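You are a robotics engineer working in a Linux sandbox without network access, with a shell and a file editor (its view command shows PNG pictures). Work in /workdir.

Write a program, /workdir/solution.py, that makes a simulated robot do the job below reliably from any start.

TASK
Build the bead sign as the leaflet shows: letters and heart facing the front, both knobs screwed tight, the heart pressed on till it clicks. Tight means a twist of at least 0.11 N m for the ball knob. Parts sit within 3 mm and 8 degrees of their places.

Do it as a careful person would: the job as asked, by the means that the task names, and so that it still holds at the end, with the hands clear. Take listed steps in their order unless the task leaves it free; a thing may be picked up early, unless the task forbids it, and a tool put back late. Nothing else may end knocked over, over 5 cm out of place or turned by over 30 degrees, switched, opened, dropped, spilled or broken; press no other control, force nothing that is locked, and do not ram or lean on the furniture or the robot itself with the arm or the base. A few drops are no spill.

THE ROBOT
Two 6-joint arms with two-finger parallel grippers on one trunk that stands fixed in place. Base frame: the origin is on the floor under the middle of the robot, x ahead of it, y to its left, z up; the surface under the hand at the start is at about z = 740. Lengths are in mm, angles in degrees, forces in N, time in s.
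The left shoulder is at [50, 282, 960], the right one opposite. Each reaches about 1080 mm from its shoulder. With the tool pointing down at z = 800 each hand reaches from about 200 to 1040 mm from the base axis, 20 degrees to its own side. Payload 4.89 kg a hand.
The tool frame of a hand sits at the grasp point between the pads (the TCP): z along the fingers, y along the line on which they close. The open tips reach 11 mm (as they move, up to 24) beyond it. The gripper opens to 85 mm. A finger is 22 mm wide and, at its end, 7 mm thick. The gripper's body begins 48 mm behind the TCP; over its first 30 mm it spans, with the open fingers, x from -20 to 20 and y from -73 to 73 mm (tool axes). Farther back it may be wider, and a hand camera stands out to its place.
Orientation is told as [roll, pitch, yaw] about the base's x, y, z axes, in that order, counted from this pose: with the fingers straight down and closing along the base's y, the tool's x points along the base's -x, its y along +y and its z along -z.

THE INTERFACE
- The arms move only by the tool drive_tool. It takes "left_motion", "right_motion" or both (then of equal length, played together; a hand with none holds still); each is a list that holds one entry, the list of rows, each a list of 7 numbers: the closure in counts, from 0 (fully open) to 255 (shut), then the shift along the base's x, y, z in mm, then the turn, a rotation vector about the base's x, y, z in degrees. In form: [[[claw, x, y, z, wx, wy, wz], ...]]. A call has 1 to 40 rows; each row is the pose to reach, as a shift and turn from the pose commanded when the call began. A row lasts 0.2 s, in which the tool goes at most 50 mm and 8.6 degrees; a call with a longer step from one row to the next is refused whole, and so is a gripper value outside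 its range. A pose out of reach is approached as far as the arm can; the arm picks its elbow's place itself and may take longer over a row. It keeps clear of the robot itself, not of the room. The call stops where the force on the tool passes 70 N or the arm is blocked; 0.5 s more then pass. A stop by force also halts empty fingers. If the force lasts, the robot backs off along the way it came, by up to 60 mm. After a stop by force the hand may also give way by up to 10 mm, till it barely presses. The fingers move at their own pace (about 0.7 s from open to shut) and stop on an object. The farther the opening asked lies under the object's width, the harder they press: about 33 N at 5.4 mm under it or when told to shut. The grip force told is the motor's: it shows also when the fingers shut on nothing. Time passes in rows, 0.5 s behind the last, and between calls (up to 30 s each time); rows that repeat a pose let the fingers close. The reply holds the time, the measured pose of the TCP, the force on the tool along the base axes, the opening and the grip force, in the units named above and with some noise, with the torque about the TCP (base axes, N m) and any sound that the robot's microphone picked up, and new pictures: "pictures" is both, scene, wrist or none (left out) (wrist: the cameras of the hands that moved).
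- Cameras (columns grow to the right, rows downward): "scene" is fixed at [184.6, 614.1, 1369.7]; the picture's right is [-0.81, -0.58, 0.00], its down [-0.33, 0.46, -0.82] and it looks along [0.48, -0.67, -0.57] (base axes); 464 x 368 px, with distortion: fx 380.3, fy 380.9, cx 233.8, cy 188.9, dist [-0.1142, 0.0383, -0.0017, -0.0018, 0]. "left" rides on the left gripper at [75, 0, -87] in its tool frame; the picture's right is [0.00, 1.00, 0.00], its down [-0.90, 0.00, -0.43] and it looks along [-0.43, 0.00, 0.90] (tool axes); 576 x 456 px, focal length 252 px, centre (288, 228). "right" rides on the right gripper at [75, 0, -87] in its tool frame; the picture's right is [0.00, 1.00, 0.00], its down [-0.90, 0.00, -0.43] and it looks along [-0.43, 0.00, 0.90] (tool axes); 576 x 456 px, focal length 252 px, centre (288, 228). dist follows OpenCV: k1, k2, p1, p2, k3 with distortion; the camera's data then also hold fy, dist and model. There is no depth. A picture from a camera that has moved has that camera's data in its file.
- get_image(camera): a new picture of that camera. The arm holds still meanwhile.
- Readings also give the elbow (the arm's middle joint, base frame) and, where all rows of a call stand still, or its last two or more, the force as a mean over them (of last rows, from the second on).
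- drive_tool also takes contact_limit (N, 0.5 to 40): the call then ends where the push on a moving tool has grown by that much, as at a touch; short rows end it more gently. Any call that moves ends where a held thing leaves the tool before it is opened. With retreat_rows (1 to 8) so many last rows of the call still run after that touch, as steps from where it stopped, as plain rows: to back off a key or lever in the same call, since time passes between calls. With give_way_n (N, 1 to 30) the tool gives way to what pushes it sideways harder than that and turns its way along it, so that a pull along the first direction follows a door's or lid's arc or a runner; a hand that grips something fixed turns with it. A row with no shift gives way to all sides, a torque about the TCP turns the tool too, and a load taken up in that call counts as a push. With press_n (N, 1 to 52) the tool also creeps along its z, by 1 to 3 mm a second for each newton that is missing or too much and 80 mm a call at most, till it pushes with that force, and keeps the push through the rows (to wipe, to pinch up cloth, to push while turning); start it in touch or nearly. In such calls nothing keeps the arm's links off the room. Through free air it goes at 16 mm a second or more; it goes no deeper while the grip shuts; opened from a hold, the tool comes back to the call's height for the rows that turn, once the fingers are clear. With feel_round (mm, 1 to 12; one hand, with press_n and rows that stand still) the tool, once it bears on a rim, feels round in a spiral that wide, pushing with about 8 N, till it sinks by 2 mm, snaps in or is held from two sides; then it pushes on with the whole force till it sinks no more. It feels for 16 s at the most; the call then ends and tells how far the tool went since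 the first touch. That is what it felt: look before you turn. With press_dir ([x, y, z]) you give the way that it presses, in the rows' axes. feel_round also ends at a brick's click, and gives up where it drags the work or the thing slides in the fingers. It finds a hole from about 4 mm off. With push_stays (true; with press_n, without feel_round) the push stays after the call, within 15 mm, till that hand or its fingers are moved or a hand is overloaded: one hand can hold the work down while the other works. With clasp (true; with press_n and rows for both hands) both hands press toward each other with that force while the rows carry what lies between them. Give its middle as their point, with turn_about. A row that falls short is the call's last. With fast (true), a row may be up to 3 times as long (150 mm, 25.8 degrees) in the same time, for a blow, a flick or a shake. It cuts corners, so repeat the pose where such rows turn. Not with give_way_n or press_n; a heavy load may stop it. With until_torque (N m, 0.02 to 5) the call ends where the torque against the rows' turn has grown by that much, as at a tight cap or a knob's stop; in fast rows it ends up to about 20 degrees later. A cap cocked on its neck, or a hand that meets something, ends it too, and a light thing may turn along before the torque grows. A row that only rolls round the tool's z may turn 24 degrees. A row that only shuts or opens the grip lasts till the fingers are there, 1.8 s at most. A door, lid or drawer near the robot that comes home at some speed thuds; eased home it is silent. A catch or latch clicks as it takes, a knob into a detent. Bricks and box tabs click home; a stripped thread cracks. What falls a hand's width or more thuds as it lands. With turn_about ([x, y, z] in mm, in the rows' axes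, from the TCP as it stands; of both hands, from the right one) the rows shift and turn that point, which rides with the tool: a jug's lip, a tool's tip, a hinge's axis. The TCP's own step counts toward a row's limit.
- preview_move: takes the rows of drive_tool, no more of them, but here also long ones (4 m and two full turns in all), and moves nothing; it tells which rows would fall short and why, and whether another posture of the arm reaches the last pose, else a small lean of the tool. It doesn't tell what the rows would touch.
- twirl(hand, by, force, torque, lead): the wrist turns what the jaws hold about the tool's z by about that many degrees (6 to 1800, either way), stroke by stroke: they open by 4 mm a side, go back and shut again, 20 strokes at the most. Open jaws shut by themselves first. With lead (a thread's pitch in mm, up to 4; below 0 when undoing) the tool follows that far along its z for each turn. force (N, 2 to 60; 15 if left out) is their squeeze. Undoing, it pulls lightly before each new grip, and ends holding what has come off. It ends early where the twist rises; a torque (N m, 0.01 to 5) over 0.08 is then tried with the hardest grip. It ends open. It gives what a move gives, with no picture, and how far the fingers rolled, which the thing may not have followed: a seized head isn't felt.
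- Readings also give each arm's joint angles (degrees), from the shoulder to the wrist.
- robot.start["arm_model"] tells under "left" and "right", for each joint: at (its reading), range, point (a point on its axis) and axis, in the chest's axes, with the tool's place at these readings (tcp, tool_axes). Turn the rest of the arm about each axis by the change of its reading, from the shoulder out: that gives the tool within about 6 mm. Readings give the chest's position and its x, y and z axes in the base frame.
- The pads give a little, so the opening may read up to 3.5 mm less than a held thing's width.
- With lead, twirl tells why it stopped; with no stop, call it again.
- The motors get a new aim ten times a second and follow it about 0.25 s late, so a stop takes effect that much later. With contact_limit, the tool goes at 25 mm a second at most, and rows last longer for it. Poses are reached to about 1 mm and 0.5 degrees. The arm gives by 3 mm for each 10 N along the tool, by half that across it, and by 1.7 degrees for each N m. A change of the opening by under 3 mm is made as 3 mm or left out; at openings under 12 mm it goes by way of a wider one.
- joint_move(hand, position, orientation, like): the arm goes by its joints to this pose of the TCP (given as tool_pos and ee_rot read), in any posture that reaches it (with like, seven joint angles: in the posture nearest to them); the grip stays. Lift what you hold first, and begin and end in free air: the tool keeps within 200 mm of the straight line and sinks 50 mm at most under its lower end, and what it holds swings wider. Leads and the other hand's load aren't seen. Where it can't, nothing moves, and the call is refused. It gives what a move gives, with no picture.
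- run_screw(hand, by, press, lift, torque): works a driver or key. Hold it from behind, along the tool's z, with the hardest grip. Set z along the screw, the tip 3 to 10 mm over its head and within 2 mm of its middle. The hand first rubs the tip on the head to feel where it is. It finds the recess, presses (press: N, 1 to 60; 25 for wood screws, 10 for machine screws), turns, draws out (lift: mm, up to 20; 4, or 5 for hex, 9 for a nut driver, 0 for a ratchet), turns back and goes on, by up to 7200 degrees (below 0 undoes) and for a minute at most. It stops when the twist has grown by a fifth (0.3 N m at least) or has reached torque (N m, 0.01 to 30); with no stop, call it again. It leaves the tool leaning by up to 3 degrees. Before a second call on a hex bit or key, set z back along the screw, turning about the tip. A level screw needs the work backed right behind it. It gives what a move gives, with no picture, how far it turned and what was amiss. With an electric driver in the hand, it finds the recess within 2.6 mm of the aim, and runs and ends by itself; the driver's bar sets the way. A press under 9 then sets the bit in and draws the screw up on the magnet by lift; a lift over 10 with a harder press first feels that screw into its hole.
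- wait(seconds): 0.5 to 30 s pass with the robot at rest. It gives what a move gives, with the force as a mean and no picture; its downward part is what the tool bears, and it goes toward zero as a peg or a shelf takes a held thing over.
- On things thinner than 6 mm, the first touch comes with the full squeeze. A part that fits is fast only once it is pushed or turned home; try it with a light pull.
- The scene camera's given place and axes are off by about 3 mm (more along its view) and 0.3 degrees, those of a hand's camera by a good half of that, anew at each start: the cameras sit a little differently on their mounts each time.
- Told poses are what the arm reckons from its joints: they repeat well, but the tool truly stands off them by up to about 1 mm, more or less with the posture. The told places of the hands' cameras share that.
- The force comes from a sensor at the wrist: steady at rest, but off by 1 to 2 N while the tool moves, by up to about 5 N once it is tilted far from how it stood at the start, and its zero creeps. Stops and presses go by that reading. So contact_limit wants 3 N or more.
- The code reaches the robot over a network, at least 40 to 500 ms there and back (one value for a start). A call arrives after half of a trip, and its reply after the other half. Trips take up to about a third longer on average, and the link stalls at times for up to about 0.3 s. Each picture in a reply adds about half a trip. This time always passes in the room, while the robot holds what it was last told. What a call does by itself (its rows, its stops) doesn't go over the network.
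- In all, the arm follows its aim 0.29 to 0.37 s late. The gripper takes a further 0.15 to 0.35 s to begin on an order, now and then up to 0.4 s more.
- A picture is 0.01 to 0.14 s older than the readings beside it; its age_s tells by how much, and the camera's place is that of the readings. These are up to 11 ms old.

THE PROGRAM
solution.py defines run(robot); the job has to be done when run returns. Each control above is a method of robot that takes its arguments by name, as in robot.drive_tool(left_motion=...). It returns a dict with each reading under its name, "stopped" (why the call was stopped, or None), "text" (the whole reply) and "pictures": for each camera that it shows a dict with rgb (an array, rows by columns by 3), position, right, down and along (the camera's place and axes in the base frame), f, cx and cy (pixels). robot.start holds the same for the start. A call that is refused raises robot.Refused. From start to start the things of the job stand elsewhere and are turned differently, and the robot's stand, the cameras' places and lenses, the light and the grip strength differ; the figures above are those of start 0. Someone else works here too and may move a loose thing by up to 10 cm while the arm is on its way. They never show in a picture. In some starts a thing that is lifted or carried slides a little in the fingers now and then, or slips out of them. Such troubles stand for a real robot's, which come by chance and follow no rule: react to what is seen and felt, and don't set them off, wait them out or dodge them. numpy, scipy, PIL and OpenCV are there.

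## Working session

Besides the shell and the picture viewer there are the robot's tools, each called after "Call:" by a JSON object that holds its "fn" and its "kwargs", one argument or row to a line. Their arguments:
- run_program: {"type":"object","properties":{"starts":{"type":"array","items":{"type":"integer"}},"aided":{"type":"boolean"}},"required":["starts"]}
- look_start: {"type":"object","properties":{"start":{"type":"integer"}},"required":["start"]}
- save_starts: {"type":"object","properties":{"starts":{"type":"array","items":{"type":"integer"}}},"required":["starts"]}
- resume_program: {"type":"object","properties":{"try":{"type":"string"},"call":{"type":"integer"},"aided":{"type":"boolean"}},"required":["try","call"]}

Start 0 reads:
clock: 0.0
left_tool_pos: [677.3, 241.4, 1024.8]
left_ee_rot: [0.0, 0.0, 0.0]
left_contact_force: [0.0, 0.0, 0.0]
left_ft_torque: [0.0, 0.0, 0.0]
left_gripper_width: 85.0
left_grasp_force: 0.1
left_joint angles: [4.1, 20.3, 0.0, 83.2, 103.6, 90.0, 4.1]
left_elbow: [207.0, 402.0, 1359.0]
right_tool_pos: [515.0, -311.3, 1003.9]
right_ee_rot: [0.0, -0.1, 0.0]
right_contact_force: [0.0, 0.0, 0.0]
right_ft_torque: [0.0, 0.0, 0.0]
right_gripper_width: 85.0
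right_grasp_force: 0.0
right_joint angles: [-3.2, -2.6, 0.0, 113.3, 110.9, 90.0, -3.2]
right_elbow: [41.0, -412.0, 1385.0]
chest position: [-0.1, -0.1, 960.1]
chest axes: [[1.0, 0.0, 0.0], [0.0, 1.0, 0.0], [0.0, 0.0, 1.0]]
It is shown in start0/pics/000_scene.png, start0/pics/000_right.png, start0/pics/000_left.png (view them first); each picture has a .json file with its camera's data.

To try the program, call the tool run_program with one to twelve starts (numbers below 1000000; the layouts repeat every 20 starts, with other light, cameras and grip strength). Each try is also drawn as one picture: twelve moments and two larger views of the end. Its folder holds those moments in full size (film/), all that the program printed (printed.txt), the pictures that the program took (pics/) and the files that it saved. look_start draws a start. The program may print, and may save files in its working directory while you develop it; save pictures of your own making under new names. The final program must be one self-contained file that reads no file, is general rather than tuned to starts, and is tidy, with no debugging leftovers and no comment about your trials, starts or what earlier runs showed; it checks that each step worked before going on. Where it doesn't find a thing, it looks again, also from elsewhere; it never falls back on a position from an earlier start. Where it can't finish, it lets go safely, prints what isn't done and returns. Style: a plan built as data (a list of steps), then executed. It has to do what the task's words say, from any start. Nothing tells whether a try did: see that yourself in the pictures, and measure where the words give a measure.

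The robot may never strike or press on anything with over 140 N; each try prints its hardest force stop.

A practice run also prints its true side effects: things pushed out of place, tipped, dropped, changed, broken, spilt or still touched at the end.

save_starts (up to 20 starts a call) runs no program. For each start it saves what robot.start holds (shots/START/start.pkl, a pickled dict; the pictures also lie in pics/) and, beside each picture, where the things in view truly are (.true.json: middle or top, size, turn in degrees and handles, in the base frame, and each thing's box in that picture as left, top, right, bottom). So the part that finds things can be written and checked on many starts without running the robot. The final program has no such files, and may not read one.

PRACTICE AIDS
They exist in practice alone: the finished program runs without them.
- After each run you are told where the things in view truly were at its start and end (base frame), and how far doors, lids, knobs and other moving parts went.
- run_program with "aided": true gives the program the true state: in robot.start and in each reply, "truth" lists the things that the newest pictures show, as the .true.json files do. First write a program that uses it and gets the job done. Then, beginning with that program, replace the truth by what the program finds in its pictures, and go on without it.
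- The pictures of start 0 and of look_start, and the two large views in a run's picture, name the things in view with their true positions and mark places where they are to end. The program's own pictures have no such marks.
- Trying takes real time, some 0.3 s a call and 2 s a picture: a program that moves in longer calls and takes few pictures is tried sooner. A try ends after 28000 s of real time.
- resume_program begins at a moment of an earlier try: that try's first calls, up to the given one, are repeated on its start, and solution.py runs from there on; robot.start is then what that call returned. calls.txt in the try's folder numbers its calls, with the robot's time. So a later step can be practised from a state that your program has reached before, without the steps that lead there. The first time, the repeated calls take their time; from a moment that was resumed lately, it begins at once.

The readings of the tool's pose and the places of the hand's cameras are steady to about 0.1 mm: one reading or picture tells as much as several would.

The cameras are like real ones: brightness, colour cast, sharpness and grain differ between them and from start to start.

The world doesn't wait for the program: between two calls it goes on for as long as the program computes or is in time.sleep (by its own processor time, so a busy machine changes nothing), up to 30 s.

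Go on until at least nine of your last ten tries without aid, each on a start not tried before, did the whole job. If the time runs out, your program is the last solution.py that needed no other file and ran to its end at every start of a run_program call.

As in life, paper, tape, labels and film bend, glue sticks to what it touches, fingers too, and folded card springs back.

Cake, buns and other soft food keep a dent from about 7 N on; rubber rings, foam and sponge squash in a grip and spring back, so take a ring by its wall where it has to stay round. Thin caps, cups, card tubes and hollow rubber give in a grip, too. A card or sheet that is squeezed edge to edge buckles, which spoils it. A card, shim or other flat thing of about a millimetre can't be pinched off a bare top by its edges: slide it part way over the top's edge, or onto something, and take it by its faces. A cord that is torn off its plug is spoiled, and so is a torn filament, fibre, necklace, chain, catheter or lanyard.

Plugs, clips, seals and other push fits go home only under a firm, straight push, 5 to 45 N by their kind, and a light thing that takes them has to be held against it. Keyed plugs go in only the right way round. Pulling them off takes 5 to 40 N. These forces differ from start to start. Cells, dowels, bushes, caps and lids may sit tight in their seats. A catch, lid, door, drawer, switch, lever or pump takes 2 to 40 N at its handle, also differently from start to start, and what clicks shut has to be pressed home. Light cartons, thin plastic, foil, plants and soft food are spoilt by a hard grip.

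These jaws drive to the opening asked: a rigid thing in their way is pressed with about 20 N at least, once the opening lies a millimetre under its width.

```bash
cd /workdir; ls -laR . | head -50; cat start0/pics/*.json; nproc; free -g; python3 -V
```

```text
.:
total 16
drwxr-xr-x  4 agent agent 4096 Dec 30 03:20 .
drwxr-xr-x 22 root  root  4096 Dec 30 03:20 ..
drwxr-xr-x  2 agent agent 4096 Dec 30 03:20 pics
drwxr-xr-x  3 agent agent 4096 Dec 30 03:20 start0

./pics:
total 8
drwxr-xr-x 2 agent agent 4096 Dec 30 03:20 .
drwxr-xr-x 4 agent agent 4096 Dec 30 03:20 ..

./start0:
total 12
drwxr-xr-x 3 agent agent 4096 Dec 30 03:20 .
drwxr-xr-x 4 agent agent 4096 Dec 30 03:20 ..
drwxr-xr-x 2 agent agent 4096 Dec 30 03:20 pics

./start0/pics:
total 928
drwxr-xr-x 2 agent agent   4096 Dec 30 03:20 .
drwxr-xr-x 3 agent agent   4096 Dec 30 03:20 ..
-rw-r--r-- 1 agent agent    195 Jan  1  1970 000_left.json
-rw-r--r-- 1 agent agent 314710 Jan  1  1970 000_left.png
-rw-r--r-- 1 agent agent    192 Jan  1  1970 000_right.json
-rw-r--r-- 1 agent agent 361407 Jan  1  1970 000_right.png
-rw-r--r-- 1 agent agent    275 Jan  1  1970 000_scene.json
-rw-r--r-- 1 agent agent 249554 Jan  1  1970 000_scene.png
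{"position": [601.9, 242.2, 1110.7], "right": [-0.0004, 1.0, -0.0005], "down": [0.9024, 0.0006, 0.4309], "along": [0.4309, -0.0003, -0.9024], "f": 252.3, "cx": 288.0, "cy": 228.0, "age_s": 0.048}{"position": [439.7, -310.7, 1090.2], "right": [-0.0004, 1.0, -0.0001], "down": [0.9017, 0.0003, 0.4322], "along": [0.4322, 0.0, -0.9017], "f": 252.3, "cx": 288.0, "cy": 228.0, "age_s": 0.037}{"position": [184.6, 614.1, 1369.7], "right": [-0.8115, -0.5844, 0.0], "down": [-0.3313, 0.46, -0.8238], "along": [0.4814, -0.6685, -0.5669], "f": 380.3, "cx": 233.8, "cy": 188.9, "fy": 380.9, "dist": [-0.1142, 0.0383, -0.0017, -0.0018, 0], "model": "radial", "age_s": 0.053}2
               total        used        free      shared  buff/cache   available
Mem:               3           0           3           0           0           3
Swap:              0           0           0
Python 3.13.15
```

View /workdir/start0/pics/000_scene.png

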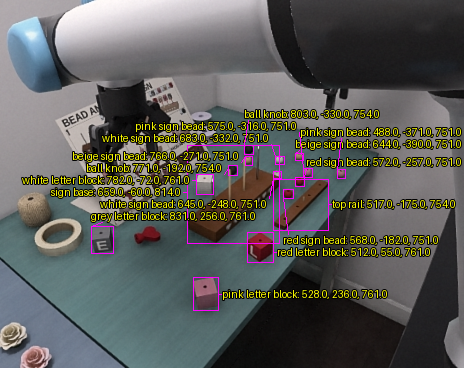

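View /workdir/start0/pics/000_right.png

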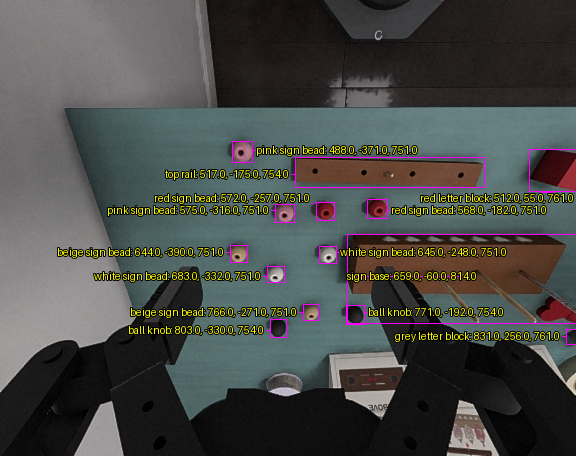

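View /workdir/start0/pics/000_left.png

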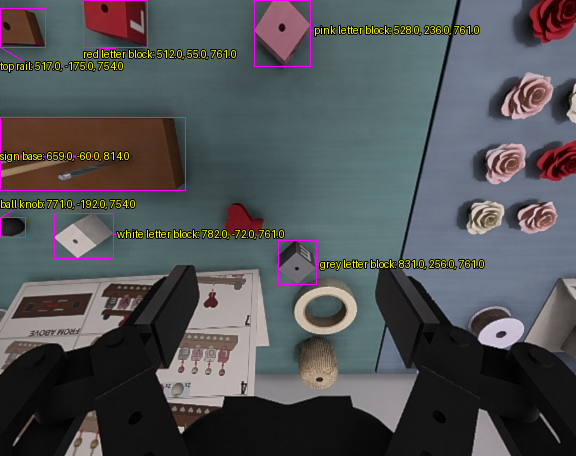

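Call:
{"fn": "save_starts", "kwargs": {
  "starts": [0,1,2,3,4,5,6,7,8,9,10,11,12,13,14,15,16,17,18,19]
}}

```text
shots/0: start.pkl, pics/000_scene.true.json, pics/000_right.true.json, pics/000_left.true.json
shots/1: start.pkl, pics/000_scene.true.json, pics/000_right.true.json, pics/000_left.true.json
shots/2: start.pkl, pics/000_scene.true.json, pics/000_right.true.json, pics/000_left.true.json
shots/3: start.pkl, pics/000_scene.true.json, pics/000_right.true.json, pics/000_left.true.json
shots/4: start.pkl, pics/000_scene.true.json, pics/000_right.true.json, pics/000_left.true.json
shots/5: start.pkl, pics/000_scene.true.json, pics/000_right.true.json, pics/000_left.true.json
shots/6: start.pkl, pics/000_scene.true.json, pics/000_right.true.json, pics/000_left.true.json
shots/7: start.pkl, pics/000_scene.true.json, pics/000_right.true.json, pics/000_left.true.json
shots/8: start.pkl, pics/000_scene.true.json, pics/000_right.true.json, pics/000_left.true.json
shots/9: start.pkl, pics/000_scene.true.json, pics/000_right.true.json, pics/000_left.true.json
shots/10: start.pkl, pics/000_scene.true.json, pics/000_right.true.json, pics/000_left.true.json
shots/11: start.pkl, pics/000_scene.true.json, pics/000_right.true.json, pics/000_left.true.json
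shots/12: start.pkl, pics/000_scene.true.json, pics/000_right.true.json, pics/000_left.true.json
shots/13: start.pkl, pics/000_scene.true.json, pics/000_right.true.json, pics/000_left.true.json
shots/14: start.pkl, pics/000_scene.true.json, pics/000_right.true.json, pics/000_left.true.json
shots/15: start.pkl, pics/000_scene.true.json, pics/000_right.true.json, pics/000_left.true.json
shots/16: start.pkl, pics/000_scene.true.json, pics/000_right.true.json, pics/000_left.true.json
shots/17: start.pkl, pics/000_scene.true.json, pics/000_right.true.json, pics/000_left.true.json
shots/18: start.pkl, pics/000_scene.true.json, pics/000_right.true.json, pics/000_left.true.json
shots/19: start.pkl, pics/000_scene.true.json, pics/000_right.true.json, pics/000_left.true.json
```

Call:
{"fn": "look_start", "kwargs": {
  "start": 1
}}

```text
clock: 0.0
left_tool_pos: [544.7, 135.8, 1040.2]
left_ee_rot: [-0.1, -0.1, 0.1]
left_contact_force: [0.0, 0.0, 0.0]
left_ft_torque: [0.0, 0.0, 0.0]
left_gripper_width: 85.1
left_grasp_force: 0.1
left_joint angles: [16.5, 8.9, 0.0, 95.6, 104.6, 89.9, 16.6]
left_elbow: [120.9, 394.9, 1380.0]
right_tool_pos: [610.5, -400.5, 1098.4]
right_ee_rot: [-0.1, 0.0, 0.0]
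right_contact_force: [0.0, 0.0, 0.0]
right_ft_torque: [0.0, 0.0, 0.0]
right_gripper_width: 85.1
right_grasp_force: 0.1
right_joint angles: [-12.0, 6.0, 0.0, 90.2, 96.2, 90.1, -12.0]
right_elbow: [105.1, -422.0, 1383.1]
chest position: [0.0, -0.1, 960.1]
chest axes: [[1.0, -0.0002, 0.0], [0.0002, 1.0, 0.0], [0.0, 0.0, 1.0]]
pictures: runs/002_start1/pics/000_scene.png, runs/002_start1/pics/000_right.png, runs/002_start1/pics/000_left.png
```

```bash
cd /workdir; ls -R shots/0; for c in scene right left; do python3 -c "
import json,sys
d=json.load(open('shots/0/pics/000_$c.true.json'))
print(type(d))
for x in (d if isinstance(d,list) else d.items()): print(x)
"; done; python3 -c "
import pickle
d=pickle.load(open('shots/0/start.pkl','rb'))
for k,v in d.items():
    if k!='pictures': print(k,':',v)
print(d['pictures']['left'].keys())
"
```

```text
shots/0:
pics
start.pkl

shots/0/pics:
000_left.json
000_left.png
000_left.true.json
000_right.json
000_right.png
000_right.true.json
000_scene.json
000_scene.png
000_scene.true.json
<class 'dict'>
('time_s', 0.0)
('things', [{'name': 'sign base', 'centre': [659.0, -60.0, 814.0], 'size': [300.0, 90.0, 147.0], 'yaw': -90.0, 'tilt': 0, 'foot_top_z': [740.0, 887.0], 'box': [187, 145, 279, 243]}, {'name': 'red sign bead', 'centre': [572.0, -257.0, 751.0], 'size': [27.0, 27.0, 22.0], 'yaw': -72.0, 'tilt': 0, 'foot_top_z': [740.0, 762.0], 'box': [295, 177, 304, 186]}, {'name': 'beige sign bead', 'centre': [644.0, -390.0, 751.0], 'size': [27.0, 27.0, 22.0], 'yaw': -125.0, 'tilt': 0, 'foot_top_z': [740.0, 762.0], 'box': [295, 153, 303, 160]}, {'name': 'beige sign bead', 'centre': [766.0, -271.0, 751.0], 'size': [27.0, 27.0, 22.0], 'yaw': -108.0, 'tilt': 0, 'foot_top_z': [740.0, 762.0], 'box': [245, 156, 252, 165]}, {'name': 'red sign bead',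 'centre': [568.0, -182.0, 751.0], 'size': [27.0, 27.0, 22.0], 'yaw': -107.0, 'tilt': 0, 'foot_top_z': [740.0, 762.0], 'box': [283, 189, 293, 198]}, {'name': 'pink sign bead', 'centre': [488.0, -371.0, 751.0], 'size': [27.0, 27.0, 22.0], 'yaw': -81.0, 'tilt': 0, 'foot_top_z': [740.0, 762.0], 'box': [337, 169, 345, 178]}, {'name': 'white sign bead', 'centre': [645.0, -248.0, 751.0], 'size': [27.0, 27.0, 22.0], 'yaw': -95.0, 'tilt': 0, 'foot_top_z': [740.0, 762.0], 'box': [273, 171, 281, 178]}, {'name': 'white sign bead', 'centre': [683.0, -332.0, 751.0], 'size': [27.0, 27.0, 22.0], 'yaw': -73.0, 'tilt': 0, 'foot_top_z': [740.0, 762.0], 'box': [275, 156, 284, 164]}, {'name': 'pink sign bead', 'centre': [575.0, -316.0, 751.0], 'size': [27.0, 27.0, 22.0], 'yaw': -127.0, 'tilt': 0, 'foot_top_z': [740.0, 762.0], 'box': [303, 168, 312, 177]}, {'name': 'red letter block', 'centre': [512.0, 55.0, 761.0], 'size': [42.0, 42.0, 42.0], 'yaw': 169.0, 'tilt': 0, 'foot_top_z': [740.0, 782.0], 'box': [247, 232, 273, 262]}, {'name': 'white letter block', 'centre': [782.0, -72.0, 761.0], 'size': [42.0, 42.0, 42.0], 'yaw': 121.0, 'tilt': 0, 'foot_top_z': [740.0, 782.0], 'box': [196, 174, 213, 194]}, {'name': 'pink letter block', 'centre': [528.0, 236.0, 761.0], 'size': [42.0, 42.0, 42.0], 'yaw': 140.0, 'tilt': 0, 'foot_top_z': [740.0, 782.0], 'box': [193, 277, 218, 310]}, {'name': 'grey letter block', 'centre': [831.0, 256.0, 761.0], 'size': [42.0, 42.0, 42.0], 'yaw': -133.0, 'tilt': 0, 'foot_top_z': [740.0, 782.0], 'box': [91, 226, 113, 253]}, {'name': 'top rail', 'centre': [517.0, -175.0, 754.0], 'size': [250.0, 32.0, 28.0], 'yaw': 88.0, 'tilt': 0, 'foot_top_z': [740.0, 768.0], 'box': [273, 179, 328, 230]}, {'name': 'ball knob', 'centre': [771.0, -192.0, 754.0], 'size': [30.0, 30.0, 28.0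], 'yaw': -107.0, 'tilt': 0, 'foot_top_z': [740.0, 768.0], 'box': [228, 165, 237, 175]}, {'name': 'ball knob', 'centre': [803.0, -330.0, 754.0], 'size': [30.0, 30.0, 28.0], 'yaw': -159.0, 'tilt': 0, 'foot_top_z': [740.0, 768.0], 'box': [244, 145, 253, 154]}])
<class 'dict'>
('time_s', 0.0)
('things', [{'name': 'sign base', 'centre': [659.0, -60.0, 814.0], 'size': [300.0, 90.0, 147.0], 'yaw': -90.0, 'tilt': 0, 'foot_top_z': [740.0, 887.0], 'box': [347, 234, 576, 323]}, {'name': 'red sign bead', 'centre': [572.0, -257.0, 751.0], 'size': [27.0, 27.0, 22.0], 'yaw': -72.0, 'tilt': 0, 'foot_top_z': [740.0, 762.0], 'box': [316, 202, 334, 220]}, {'name': 'beige sign bead', 'centre': [644.0, -390.0, 751.0], 'size': [27.0, 27.0, 22.0], 'yaw': -125.0, 'tilt': 0, 'foot_top_z': [740.0, 762.0], 'box': [230, 245, 247, 262]}, {'name': 'beige sign bead', 'centre': [766.0, -271.0, 751.0], 'size': [27.0, 27.0, 22.0], 'yaw': -108.0, 'tilt': 0, 'foot_top_z': [740.0, 762.0], 'box': [303, 304, 318, 320]}, {'name': 'red sign bead', 'centre': [568.0, -182.0, 751.0], 'size': [27.0, 27.0, 22.0], 'yaw': -107.0, 'tilt': 0, 'foot_top_z': [740.0, 762.0], 'box': [367, 199, 387, 218]}, {'name': 'pink sign bead', 'centre': [488.0, -371.0, 751.0], 'size': [27.0, 27.0, 22.0], 'yaw': -81.0, 'tilt': 0, 'foot_top_z': [740.0, 762.0], 'box': [232, 141, 252, 162]}, {'name': 'white sign bead', 'centre': [645.0, -248.0, 751.0], 'size': [27.0, 27.0, 22.0], 'yaw': -95.0, 'tilt': 0, 'foot_top_z': [740.0, 762.0], 'box': [319, 246, 336, 263]}, {'name': 'white sign bead', 'centre': [683.0, -332.0, 751.0], 'size': [27.0, 27.0, 22.0], 'yaw': -73.0, 'tilt': 0, 'foot_top_z': [740.0, 762.0], 'box': [267, 266, 284, 282]}, {'name': 'pink sign bead', 'centre': [575.0, -316.0, 751.0], 'size': [27.0, 27.0, 22.0], 'yaw': -127.0, 'tilt':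 0, 'foot_top_z': [740.0, 762.0], 'box': [275, 204, 294, 222]}, {'name': 'red letter block', 'centre': [512.0, 55.0, 761.0], 'size': [42.0, 42.0, 42.0], 'yaw': 169.0, 'tilt': 0, 'foot_top_z': [740.0, 782.0], 'box': [529, 149, 576, 191]}, {'name': 'white letter block', 'centre': [782.0, -72.0, 761.0], 'size': [42.0, 42.0, 42.0], 'yaw': 121.0, 'tilt': 0, 'foot_top_z': [740.0, 782.0]}, {'name': 'pink letter block', 'centre': [528.0, 236.0, 761.0], 'size': [42.0, 42.0, 42.0], 'yaw': 140.0, 'tilt': 0, 'foot_top_z': [740.0, 782.0]}, {'name': 'grey letter block', 'centre': [831.0, 256.0, 761.0], 'size': [42.0, 42.0, 42.0], 'yaw': -133.0, 'tilt': 0, 'foot_top_z': [740.0, 782.0], 'box': [566, 329, 576, 344]}, {'name': 'top rail', 'centre': [517.0, -175.0, 754.0], 'size': [250.0, 32.0, 28.0], 'yaw': 88.0, 'tilt': 0, 'foot_top_z': [740.0, 768.0], 'box': [295, 157, 484, 187]}, {'name': 'ball knob', 'centre': [771.0, -192.0, 754.0], 'size': [30.0, 30.0, 28.0], 'yaw': -107.0, 'tilt': 0, 'foot_top_z': [740.0, 768.0], 'box': [346, 305, 364, 324]}, {'name': 'ball knob', 'centre': [803.0, -330.0, 754.0], 'size': [30.0, 30.0, 28.0], 'yaw': -159.0, 'tilt': 0, 'foot_top_z': [740.0, 768.0], 'box': [270, 319, 286, 337]}])
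<class 'dict'>
('time_s', 0.0)
('things', [{'name': 'sign base', 'centre': [659.0, -60.0, 814.0], 'size': [300.0, 90.0, 147.0], 'yaw': -90.0, 'tilt': 0, 'foot_top_z': [740.0, 887.0], 'box': [0, 117, 185, 190]}, {'name': 'red sign bead', 'centre': [572.0, -257.0, 751.0], 'size': [27.0, 27.0, 22.0], 'yaw': -72.0, 'tilt': 0, 'foot_top_z': [740.0, 762.0]}, {'name': 'beige sign bead', 'centre': [644.0, -390.0, 751.0], 'size': [27.0, 27.0, 22.0], 'yaw': -125.0, 'tilt': 0, 'foot_top_z': [740.0, 762.0]}, {'name': 'beige sign bead', 'centre': [766.0, -271.0, 751.0], 'size': [27.0, 27.0, 22.0], 'yaw': -108.0, 'tilt': 0, 'foot_top_z': [740.0, 762.0]}, {'name': 'red sign bead', 'centre': [568.0, -182.0, 751.0], 'size': [27.0, 27.0, 22.0], 'yaw': -107.0, 'tilt': 0, 'foot_top_z': [740.0, 762.0]}, {'name': 'pink sign bead', 'centre': [488.0, -371.0, 751.0], 'size': [27.0, 27.0, 22.0], 'yaw': -81.0, 'tilt': 0, 'foot_top_z': [740.0, 762.0]}, {'name': 'white sign bead', 'centre': [645.0, -248.0, 751.0], 'size': [27.0, 27.0, 22.0], 'yaw': -95.0, 'tilt': 0, 'foot_top_z': [740.0, 762.0]}, {'name': 'white sign bead', 'centre': [683.0, -332.0, 751.0], 'size': [27.0, 27.0, 22.0], 'yaw': -73.0, 'tilt': 0, 'foot_top_z': [740.0, 762.0]}, {'name': 'pink sign bead', 'centre': [575.0, -316.0, 751.0], 'size': [27.0, 27.0, 22.0], 'yaw': -127.0, 'tilt': 0, 'foot_top_z': [740.0, 762.0]}, {'name': 'red letter block', 'centre': [512.0, 55.0, 761.0], 'size': [42.0, 42.0, 42.0], 'yaw': 169.0, 'tilt': 0, 'foot_top_z': [740.0, 782.0], 'box': [83, 0, 147, 47]}, {'name': 'white letter block', 'centre': [782.0, -72.0, 761.0], 'size': [42.0, 42.0, 42.0], 'yaw': 121.0, 'tilt': 0, 'foot_top_z': [740.0, 782.0], 'box': [54, 213, 113, 258]}, {'name': 'pink letter block', 'centre': [528.0, 236.0, 761.0], 'size': [42.0,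 42.0, 42.0], 'yaw': 140.0, 'tilt': 0, 'foot_top_z': [740.0, 782.0], 'box': [254, 0, 310, 66]}, {'name': 'grey letter block', 'centre': [831.0, 256.0, 761.0], 'size': [42.0, 42.0, 42.0], 'yaw': -133.0, 'tilt': 0, 'foot_top_z': [740.0, 782.0], 'box': [278, 240, 316, 284]}, {'name': 'top rail', 'centre': [517.0, -175.0, 754.0], 'size': [250.0, 32.0, 28.0], 'yaw': 88.0, 'tilt': 0, 'foot_top_z': [740.0, 768.0], 'box': [0, 8, 45, 47]}, {'name': 'ball knob', 'centre': [771.0, -192.0, 754.0], 'size': [30.0, 30.0, 28.0], 'yaw': -107.0, 'tilt': 0, 'foot_top_z': [740.0, 768.0], 'box': [0, 217, 25, 237]}, {'name': 'ball knob', 'centre': [803.0, -330.0, 754.0], 'size': [30.0, 30.0, 28.0], 'yaw': -159.0, 'tilt': 0, 'foot_top_z': [740.0, 768.0]}])
stopped : None
text : clock: 0.0
left_tool_pos: [677.3, 241.4, 1024.8]
left_ee_rot: [0.0, 0.0, 0.0]
left_contact_force: [0.0, 0.0, 0.0]
left_ft_torque: [0.0, 0.0, 0.0]
left_gripper_width: 85.0
left_grasp_force: 0.1
left_joint angles: [4.1, 20.3, 0.0, 83.2, 103.6, 90.0, 4.1]
left_elbow: [207.0, 402.0, 1359.0]
right_tool_pos: [515.0, -311.3, 1003.9]
right_ee_rot: [0.0, -0.1, 0.0]
right_contact_force: [0.0, 0.0, 0.0]
right_ft_torque: [0.0, 0.0, 0.0]
right_gripper_width: 85.0
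right_grasp_force: 0.0
right_joint angles: [-3.2, -2.6, 0.0, 113.3, 110.9, 90.0, -3.2]
right_elbow: [41.0, -412.0, 1385.0]
chest position: [-0.1, -0.1, 960.1]
chest axes: [[1.0, 0.0, 0.0], [0.0, 1.0, 0.0], [0.0, 0.0, 1.0]]
clock : 0.0
left_tool_pos : [677.3, 241.4, 1024.8]
left_ee_rot : [0.0, 0.0, 0.0]
left_contact_force : [0.0, 0.0, 0.0]
left_ft_torque : [0.0, 0.0, 0.0]
left_gripper_width : 85.0
left_grasp_force : 0.1
left_joint angles : [4.1, 20.3, 0.0, 83.2, 103.6, 90.0, 4.1]
left_elbow : [207.0, 402.0, 1359.0]
right_tool_pos : [515.0, -311.3, 1003.9]
right_ee_rot : [0.0, -0.1, 0.0]
right_contact_force : [0.0, 0.0, 0.0]
right_ft_torque : [0.0, 0.0, 0.0]
right_gripper_width : 85.0
right_grasp_force : 0.0
right_joint angles : [-3.2, -2.6, 0.0, 113.3, 110.9, 90.0, -3.2]
right_elbow : [41.0, -412.0, 1385.0]
chest position : [-0.1, -0.1, 960.1]
chest axes : [[1.0, 0.0, 0.0], [0.0, 1.0, 0.0], [0.0, 0.0, 1.0]]
arm_model : {'left': {'at': [4.1, 20.3, 0.0, 83.25, 103.57, 90.0, 4.1], 'range': [[-170.0, 170.0], [-95.0, 112.0], [0.0, 0.0], [2.0, 164.0], [-66.0, 273.0], [-170.0, 170.0], [-175.0, 175.0]], 'point': [[60.0, 420.0, 0.0], [50.1, 282.4, 0.0], [50.1, 282.4, 0.0], [206.6, 402.5, 398.6], [586.7, 375.3, 306.8], [577.6, 248.6, 306.8], [677.4, 241.4, 206.8]], 'axis': [[0.0, 0.0, -1.0], [0.0714, 0.9974, 0.0], [0.0, 0.0, 0.0], [0.0714, 0.9974, 0.0], [-0.0714, -0.9974, 0.0], [0.9974, -0.0714, 0.0004], [-0.0004, 0.0, 1.0]], 'slides': [False, False, False, False, False, False, False], 'tcp': [677.4, 241.4, 64.8], 'tool_axes': [[-1.0, -0.0001, -0.0004], [-0.0001, 1.0, 0.0], [0.0004, 0.0, -1.0]]}, 'right': {'at': [-3.21, -2.55, 0.0, 113.29, 110.86, 89.99, -3.2], 'range': [[-170.0, 170.0], [-95.0, 112.0], [0.0, 0.0], [2.0, 164.0], [-66.0, 273.0], [-170.0, 170.0], [-175.0, 175.0]], 'point':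 [[60.0, -420.0, 0.0], [67.7, -282.2, 0.0], [67.7, -282.2, 0.0], [41.5, -412.0, 424.6], [407.5, -432.5, 285.8], [414.6, -305.7, 285.8], [514.7, -311.2, 186.0]], 'axis': [[0.0, 0.0, 1.0], [0.0559, 0.9984, 0.0], [0.0, 0.0, 0.0], [0.0559, 0.9984, 0.0], [-0.0559, -0.9984, 0.0], [-0.9984, 0.0559, -0.002], [0.002, 0.0, -1.0]], 'slides': [False, False, False, False, False, False, False], 'tcp': [514.9, -311.3, 43.9], 'tool_axes': [[-1.0, 0.0001, -0.002], [0.0001, 1.0, 0.0], [0.002, 0.0, -1.0]]}}
dict_keys(['position', 'right', 'down', 'along', 'f', 'cx', 'cy', 'age_s', 'rgb'])
```

View /workdir/runs/002_start1/pics/000_scene.png

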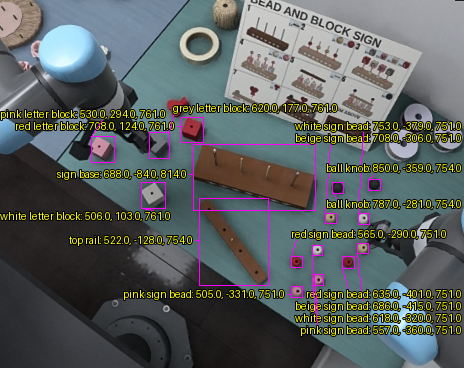

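View /workdir/runs/002_start1/pics/000_left.png

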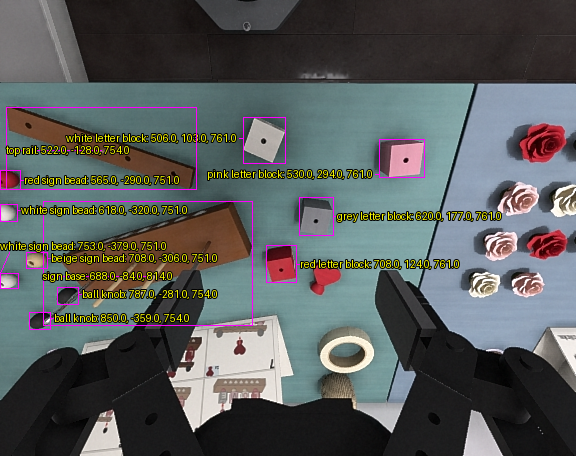

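```bash
cd /workdir; mkdir -p dev v; cat > dev/sheet.py <<'E'
import cv2,numpy as np,sys
for cam in ['scene','left','right']:
  for part in range(2):
    ims=[]
    for s in range(part*10,part*10+10):
        im=cv2.imread(f'shots/{s}/pics/000_{cam}.png'); im=cv2.resize(im,(464,368))
        cv2.putText(im,str(s),(5,25),0,0.9,(0,255,255),2); ims.append(im)
    ims+= [np.zeros_like(ims[0])]*2
    cv2.imwrite(f'v/sheet_{cam}{part}.png',np.vstack([np.hstack(ims[i*4:i*4+4]) for i in range(3)]))
E
python3 dev/sheet.py
python3 - <<'E'
import json,pickle
for s in range(20):
    T={}
    print('---',s)
    d=pickle.load(open(f'/workdir/shots/{s}/start.pkl','rb'))
    print(d['left_tool_pos'],d['right_tool_pos'],d['pictures']['scene']['position'],d['pictures']['left']['f'], d['chest position'])
    t=json.load(open(f'/workdir/shots/{s}/pics/000_scene.true.json'))['things']
    print('; '.join(f"{x['name'].replace(' sign','').replace(' letter','')} {int(x['centre'][0])},{int(x['centre'][1])}"+(f" z{x['centre'][2]} y{int(x['yaw'])} {x['size']}" if x['name'] in('sign base','top rail') else (f" y{int(x['yaw'])}" if 'block' in x['name'] else '')) for x in t))
E
```

```text
--- 0
[677.3, 241.4, 1024.8] [515.0, -311.3, 1003.9] [ 184.6  614.1 1369.7] 252.3 [-0.1, -0.1, 960.1]
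sign base 659,-60 z814.0 y-90 [300.0, 90.0, 147.0]; red bead 572,-257; beige bead 644,-390; beige bead 766,-271; red bead 568,-182; pink bead 488,-371; white bead 645,-248; white bead 683,-332; pink bead 575,-316; red block 512,55 y169; white block 782,-72 y121; pink block 528,236 y140; grey block 831,256 y-133; top rail 517,-175 z754.0 y88 [250.0, 32.0, 28.0]; ball knob 771,-192; ball knob 803,-330
--- 1
[544.7, 135.8, 1040.2] [610.5, -400.5, 1098.4] [ 411.8 -207.1 1761.6] 252.3 [0.0, -0.1, 960.1]
sign base 688,-84 z814.0 y-73 [300.0, 90.0, 147.0]; red bead 565,-290; beige bead 686,-415; beige bead 708,-306; red bead 635,-401; pink bead 505,-331; white bead 618,-320; white bead 753,-379; pink bead 557,-360; red block 708,124 y-168; white block 506,103 y66; pink block 530,294 y-175; grey block 620,177 y172; top rail 522,-128 z754.0 y70 [250.0, 32.0, 28.0]; ball knob 787,-281; ball knob 850,-359
--- 2
[520.5, 207.2, 1027.8] [643.4, -279.9, 1009.2] [ 466.7  740.4 1379.1] 252.3 [0.0, 0.0, 959.9]
sign base 717,-55 z814.0 y117 [300.0, 90.0, 147.0]; red bead 479,-114; beige bead 638,-427; beige bead 709,-257; red bead 657,-288; pink bead 484,-266; white bead 572,-184; white bead 660,-342; pink bead 521,-193; red block 759,364 y-156; white block 618,347 y50; pink block 565,207 y-110; grey block 630,272 y89; top rail 559,-7 z754.0 y-93 [250.0, 32.0, 28.0]; ball knob 847,-246; ball knob 762,-328
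--- 3
[547.3, 120.9, 998.2] [503.4, -334.2, 1014.4] [  93.7   63.4 2075.4] 252.3 [-0.0, 0.0, 960.0]
sign base 636,-70 z814.0 y-90 [300.0, 90.0, 147.0]; red bead 528,-291; beige bead 603,-455; beige bead 682,-322; red bead 688,-259; pink bead 593,-380; white bead 550,-205; white bead 594,-278; pink bead 514,-382; red block 472,175 y1; white block 498,106 y39; pink block 718,9 y-172; grey block 728,-124 y-79; top rail 461,-204 z754.0 y92 [250.0, 32.0, 28.0]; ball knob 764,-227; ball knob 767,-341
--- 4
[587.4, 88.3, 1054.7] [579.8, -399.7, 1068.7] [ 185.2 -463.  1653. ] 252.3 [0.1, -0.0, 960.0]
sign base 714,-78 z814.0 y-86 [300.0, 90.0, 147.0]; red bead 514,-285; beige bead 678,-483; beige bead 681,-318; red bead 643,-380; pink bead 562,-451; white bead 591,-309; white bead 733,-386; pink bead 518,-341; red block 554,64 y-97; white block 589,265 y-94; pink block 569,329 y-73; grey block 746,118 y83; top rail 539,-129 z754.0 y-112 [250.0, 32.0, 28.0]; ball knob 855,-258; ball knob 756,-299
--- 5
[533.0, 173.2, 1061.9] [653.0, -286.7, 1044.7] [ 246.9  -75.7 1772.9] 252.3 [0.0, 0.2, 959.9]
sign base 635,-10 z814.0 y87 [300.0, 90.0, 147.0]; red bead 521,-174; beige bead 599,-389; beige bead 635,-265; red bead 651,-213; pink bead 489,-398; white bead 491,-241; white bead 574,-217; pink bead 579,-275; red block 574,343 y26; white block 498,288 y29; pink block 685,405 y-78; grey block 740,49 y-122; top rail 433,-25 z754.0 y-92 [250.0, 32.0, 28.0]; ball knob 795,-152; ball knob 710,-222
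--- 6
[541.9, 143.1, 1066.5] [659.8, -340.9, 1018.3] [ 517.2  229.5 1740.5] 252.3 [0.0, -0.3, 960.1]
sign base 734,-96 z814.0 y-93 [300.0, 90.0, 147.0]; red bead 552,-267; beige bead 690,-439; beige bead 645,-210; red bead 625,-313; pink bead 613,-444; white bead 781,-295; white bead 701,-340; pink bead 644,-377; red block 626,234 y99; white block 835,-29 y8; pink block 773,262 y15; grey block 768,171 y153; top rail 573,-55 z754.0 y109 [250.0, 32.0, 28.0]; ball knob 879,-271; ball knob 791,-421
--- 7
[615.8, 116.2, 1006.5] [648.8, -374.1, 1025.7] [ 256.9    6.8 1739.4] 252.3 [0.0, -0.0, 960.1]
sign base 643,-79 z814.0 y-86 [300.0, 90.0, 147.0]; red bead 445,-272; beige bead 573,-454; beige bead 694,-307; red bead 638,-296; pink bead 430,-421; white bead 547,-283; white bead 604,-355; pink bead 498,-290; red block 711,184 y103; white block 441,194 y-83; pink block 566,192 y59; grey block 445,-14 y173; top rail 527,-95 z754.0 y-84 [250.0, 32.0, 28.0]; ball knob 794,-211; ball knob 807,-330
--- 8
[543.4, 138.0, 1055.3] [541.1, -378.2, 1002.5] [ 282.1  -88.3 1798. ] 252.3 [-0.2, 0.2, 959.9]
sign base 779,-13 z814.0 y90 [300.0, 90.0, 147.0]; red bead 621,-285; beige bead 579,-384; beige bead 775,-279; red bead 691,-377; pink bead 688,-439; white bead 592,-212; white bead 719,-293; pink bead 632,-357; red block 583,-149 y-55; white block 539,140 y-83; pink block 648,239 y-134; grey block 547,228 y-144; top rail 653,32 z754.0 y-114 [250.0, 32.0, 28.0]; ball knob 839,-244; ball knob 804,-420
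--- 9
[521.2, 206.7, 1051.2] [555.7, -317.6, 1086.9] [  43.   617.6 1380.6] 252.3 [-0.1, -0.1, 960.1]
sign base 584,-22 z814.0 y-86 [300.0, 90.0, 147.0]; red bead 381,-138; beige bead 583,-400; beige bead 737,-123; red bead 528,-318; pink bead 491,-414; white bead 555,-224; white bead 653,-313; pink bead 435,-334; red block 484,242 y159; white block 705,69 y-172; pink block 411,370 y144; grey block 681,-6 y16; top rail 463,-85 z754.0 y94 [250.0, 32.0, 28.0]; ball knob 749,-250; ball knob 702,-358
--- 10
[557.7, 234.9, 1043.6] [502.5, -249.4, 1066.4] [ 483.5  175.5 1776. ] 252.3 [0.1, 0.0, 960.0]
sign base 733,-27 z814.0 y-88 [300.0, 90.0, 147.0]; red bead 560,-246; beige bead 567,-378; beige bead 760,-233; red bead 695,-333; pink bead 666,-397; white bead 647,-241; white bead 819,-331; pink bead 569,-302; red block 613,157 y107; white block 849,-16 y-104; pink block 835,109 y-132; grey block 806,199 y-3; top rail 583,-87 z754.0 y-61 [250.0, 32.0, 28.0]; ball knob 874,-214; ball knob 887,-292
--- 11
[644.6, 195.9, 1070.0] [607.1, -379.1, 1036.5] [ 481.8 -205.1 1866.5] 252.3 [0.1, 0.1, 960.0]
sign base 688,15 z814.0 y-113 [300.0, 90.0, 147.0]; red bead 568,-183; beige bead 705,-408; beige bead 700,-183; red bead 751,-241; pink bead 618,-247; white bead 698,-288; white bead 765,-289; pink bead 661,-336; red block 859,254 y-165; white block 775,304 y20; pink block 648,338 y-110; grey block 533,153 y-170; top rail 841,9 z754.0 y80 [250.0, 32.0, 28.0]; ball knob 840,-238; ball knob 848,-322
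--- 12
[684.8, 285.6, 1027.5] [714.3, -342.4, 997.5] [  42.3  942.2 1530.4] 252.3 [0.0, -0.1, 959.9]
sign base 689,-47 z814.0 y-101 [300.0, 90.0, 147.0]; red bead 571,-232; beige bead 638,-419; beige bead 821,-132; red bead 651,-292; pink bead 591,-392; white bead 703,-256; white bead 816,-304; pink bead 645,-358; red block 738,252 y19; white block 767,340 y177; pink block 543,331 y160; grey block 502,148 y21; top rail 569,-57 z754.0 y97 [250.0, 32.0, 28.0]; ball knob 865,-241; ball knob 738,-381
--- 13
[542.3, 141.8, 1007.4] [606.6, -329.6, 1088.9] [  24.3  505.1 1363.2] 252.3 [0.1, -0.1, 960.1]
sign base 635,-116 z814.0 y-63 [300.0, 90.0, 147.0]; red bead 515,-302; beige bead 653,-464; beige bead 689,-350; red bead 601,-383; pink bead 589,-504; white bead 624,-310; white bead 571,-453; pink bead 567,-336; red block 459,157 y-127; white block 644,135 y107; pink block 764,255 y-174; grey block 555,274 y-136; top rail 451,-192 z754.0 y-83 [250.0, 32.0, 28.0]; ball knob 799,-365; ball knob 855,-362
--- 14
[544.3, 134.2, 1056.7] [664.4, -425.0, 1037.4] [ 405.9 -105.  1832.1] 252.3 [-0.1, -0.0, 960.0]
sign base 667,-88 z814.0 y-98 [300.0, 90.0, 147.0]; red bead 582,-294; beige bead 767,-349; beige bead 782,-286; red bead 693,-302; pink bead 675,-433; white bead 629,-326; white bead 681,-379; pink bead 575,-341; red block 480,-35 y84; white block 692,157 y94; pink block 680,238 y99; grey block 548,257 y-137; top rail 504,-278 z754.0 y91 [250.0, 32.0, 28.0]; ball knob 833,-217; ball knob 757,-433
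--- 15
[644.1, 57.5, 1013.5] [626.2, -497.6, 1085.0] [ 230.2 -440.8 1655.3] 252.3 [-0.0, 0.0, 960.0]
sign base 736,-88 z814.0 y-82 [300.0, 90.0, 147.0]; red bead 555,-230; beige bead 737,-419; beige bead 735,-313; red bead 631,-274; pink bead 522,-409; white bead 789,-309; white bead 672,-342; pink bead 557,-306; red block 529,-22 y-18; white block 549,113 y-24; pink block 579,301 y-46; grey block 629,127 y-64; top rail 618,-81 z754.0 y-85 [250.0, 32.0, 28.0]; ball knob 843,-323; ball knob 808,-376
--- 16
[537.8, 157.0, 1020.3] [541.5, -303.9, 1033.0] [ 324.6  -98.  1774. ] 252.3 [-0.1, -0.1, 960.0]
sign base 656,25 z814.0 y95 [300.0, 90.0, 147.0]; red bead 469,-150; beige bead 743,-387; beige bead 716,-238; red bead 523,-213; pink bead 580,-350; white bead 596,-219; white bead 682,-289; pink bead 661,-354; red block 789,-6 y-73; white block 780,330 y-89; pink block 644,381 y-23; grey block 723,247 y-104; top rail 516,3 z754.0 y-113 [250.0, 32.0, 28.0]; ball knob 674,-171; ball knob 841,-316
--- 17
[594.3, 127.9, 1068.5] [596.9, -339.0, 1008.0] [ 290.9  665.1 1406. ] 252.3 [-0.0, 0.2, 960.0]
sign base 590,-54 z814.0 y-127 [300.0, 90.0, 147.0]; red bead 466,-240; beige bead 525,-427; beige bead 574,-262; red bead 543,-320; pink bead 601,-443; white bead 512,-256; white bead 624,-346; pink bead 470,-321; red block 708,296 y127; white block 389,66 y-168; pink block 565,317 y70; grey block 469,175 y47; top rail 389,-150 z754.0 y-105 [250.0, 32.0, 28.0]; ball knob 709,-238; ball knob 806,-296
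--- 18
[535.5, 166.4, 1051.3] [611.7, -396.2, 1097.3] [ 341.   640.6 1396.5] 252.3 [-0.1, 0.1, 960.1]
sign base 647,-104 z814.0 y-83 [300.0, 90.0, 147.0]; red bead 516,-285; beige bead 624,-516; beige bead 669,-289; red bead 599,-398; pink bead 545,-472; white bead 577,-300; white bead 824,-400; pink bead 544,-366; red block 527,115 y-126; white block 759,-57 y-107; pink block 790,249 y80; grey block 690,225 y-145; top rail 507,-94 z754.0 y110 [250.0, 32.0, 28.0]; ball knob 778,-249; ball knob 769,-336
--- 19
[557.0, 217.6, 1029.8] [600.9, -240.1, 1072.3] [ 298.5  996.4 1521.2] 252.3 [0.1, 0.0, 960.0]
sign base 766,-42 z814.0 y-90 [300.0, 90.0, 147.0]; red bead 639,-152; beige bead 547,-263; beige bead 859,-140; red bead 754,-256; pink bead 589,-421; white bead 610,-228; white bead 811,-314; pink bead 686,-307; red block 773,345 y158; white block 765,197 y-138; pink block 595,116 y98; grey block 631,270 y-101; top rail 566,-68 z754.0 y80 [250.0, 32.0, 28.0]; ball knob 852,-250; ball knob 942,-262
```

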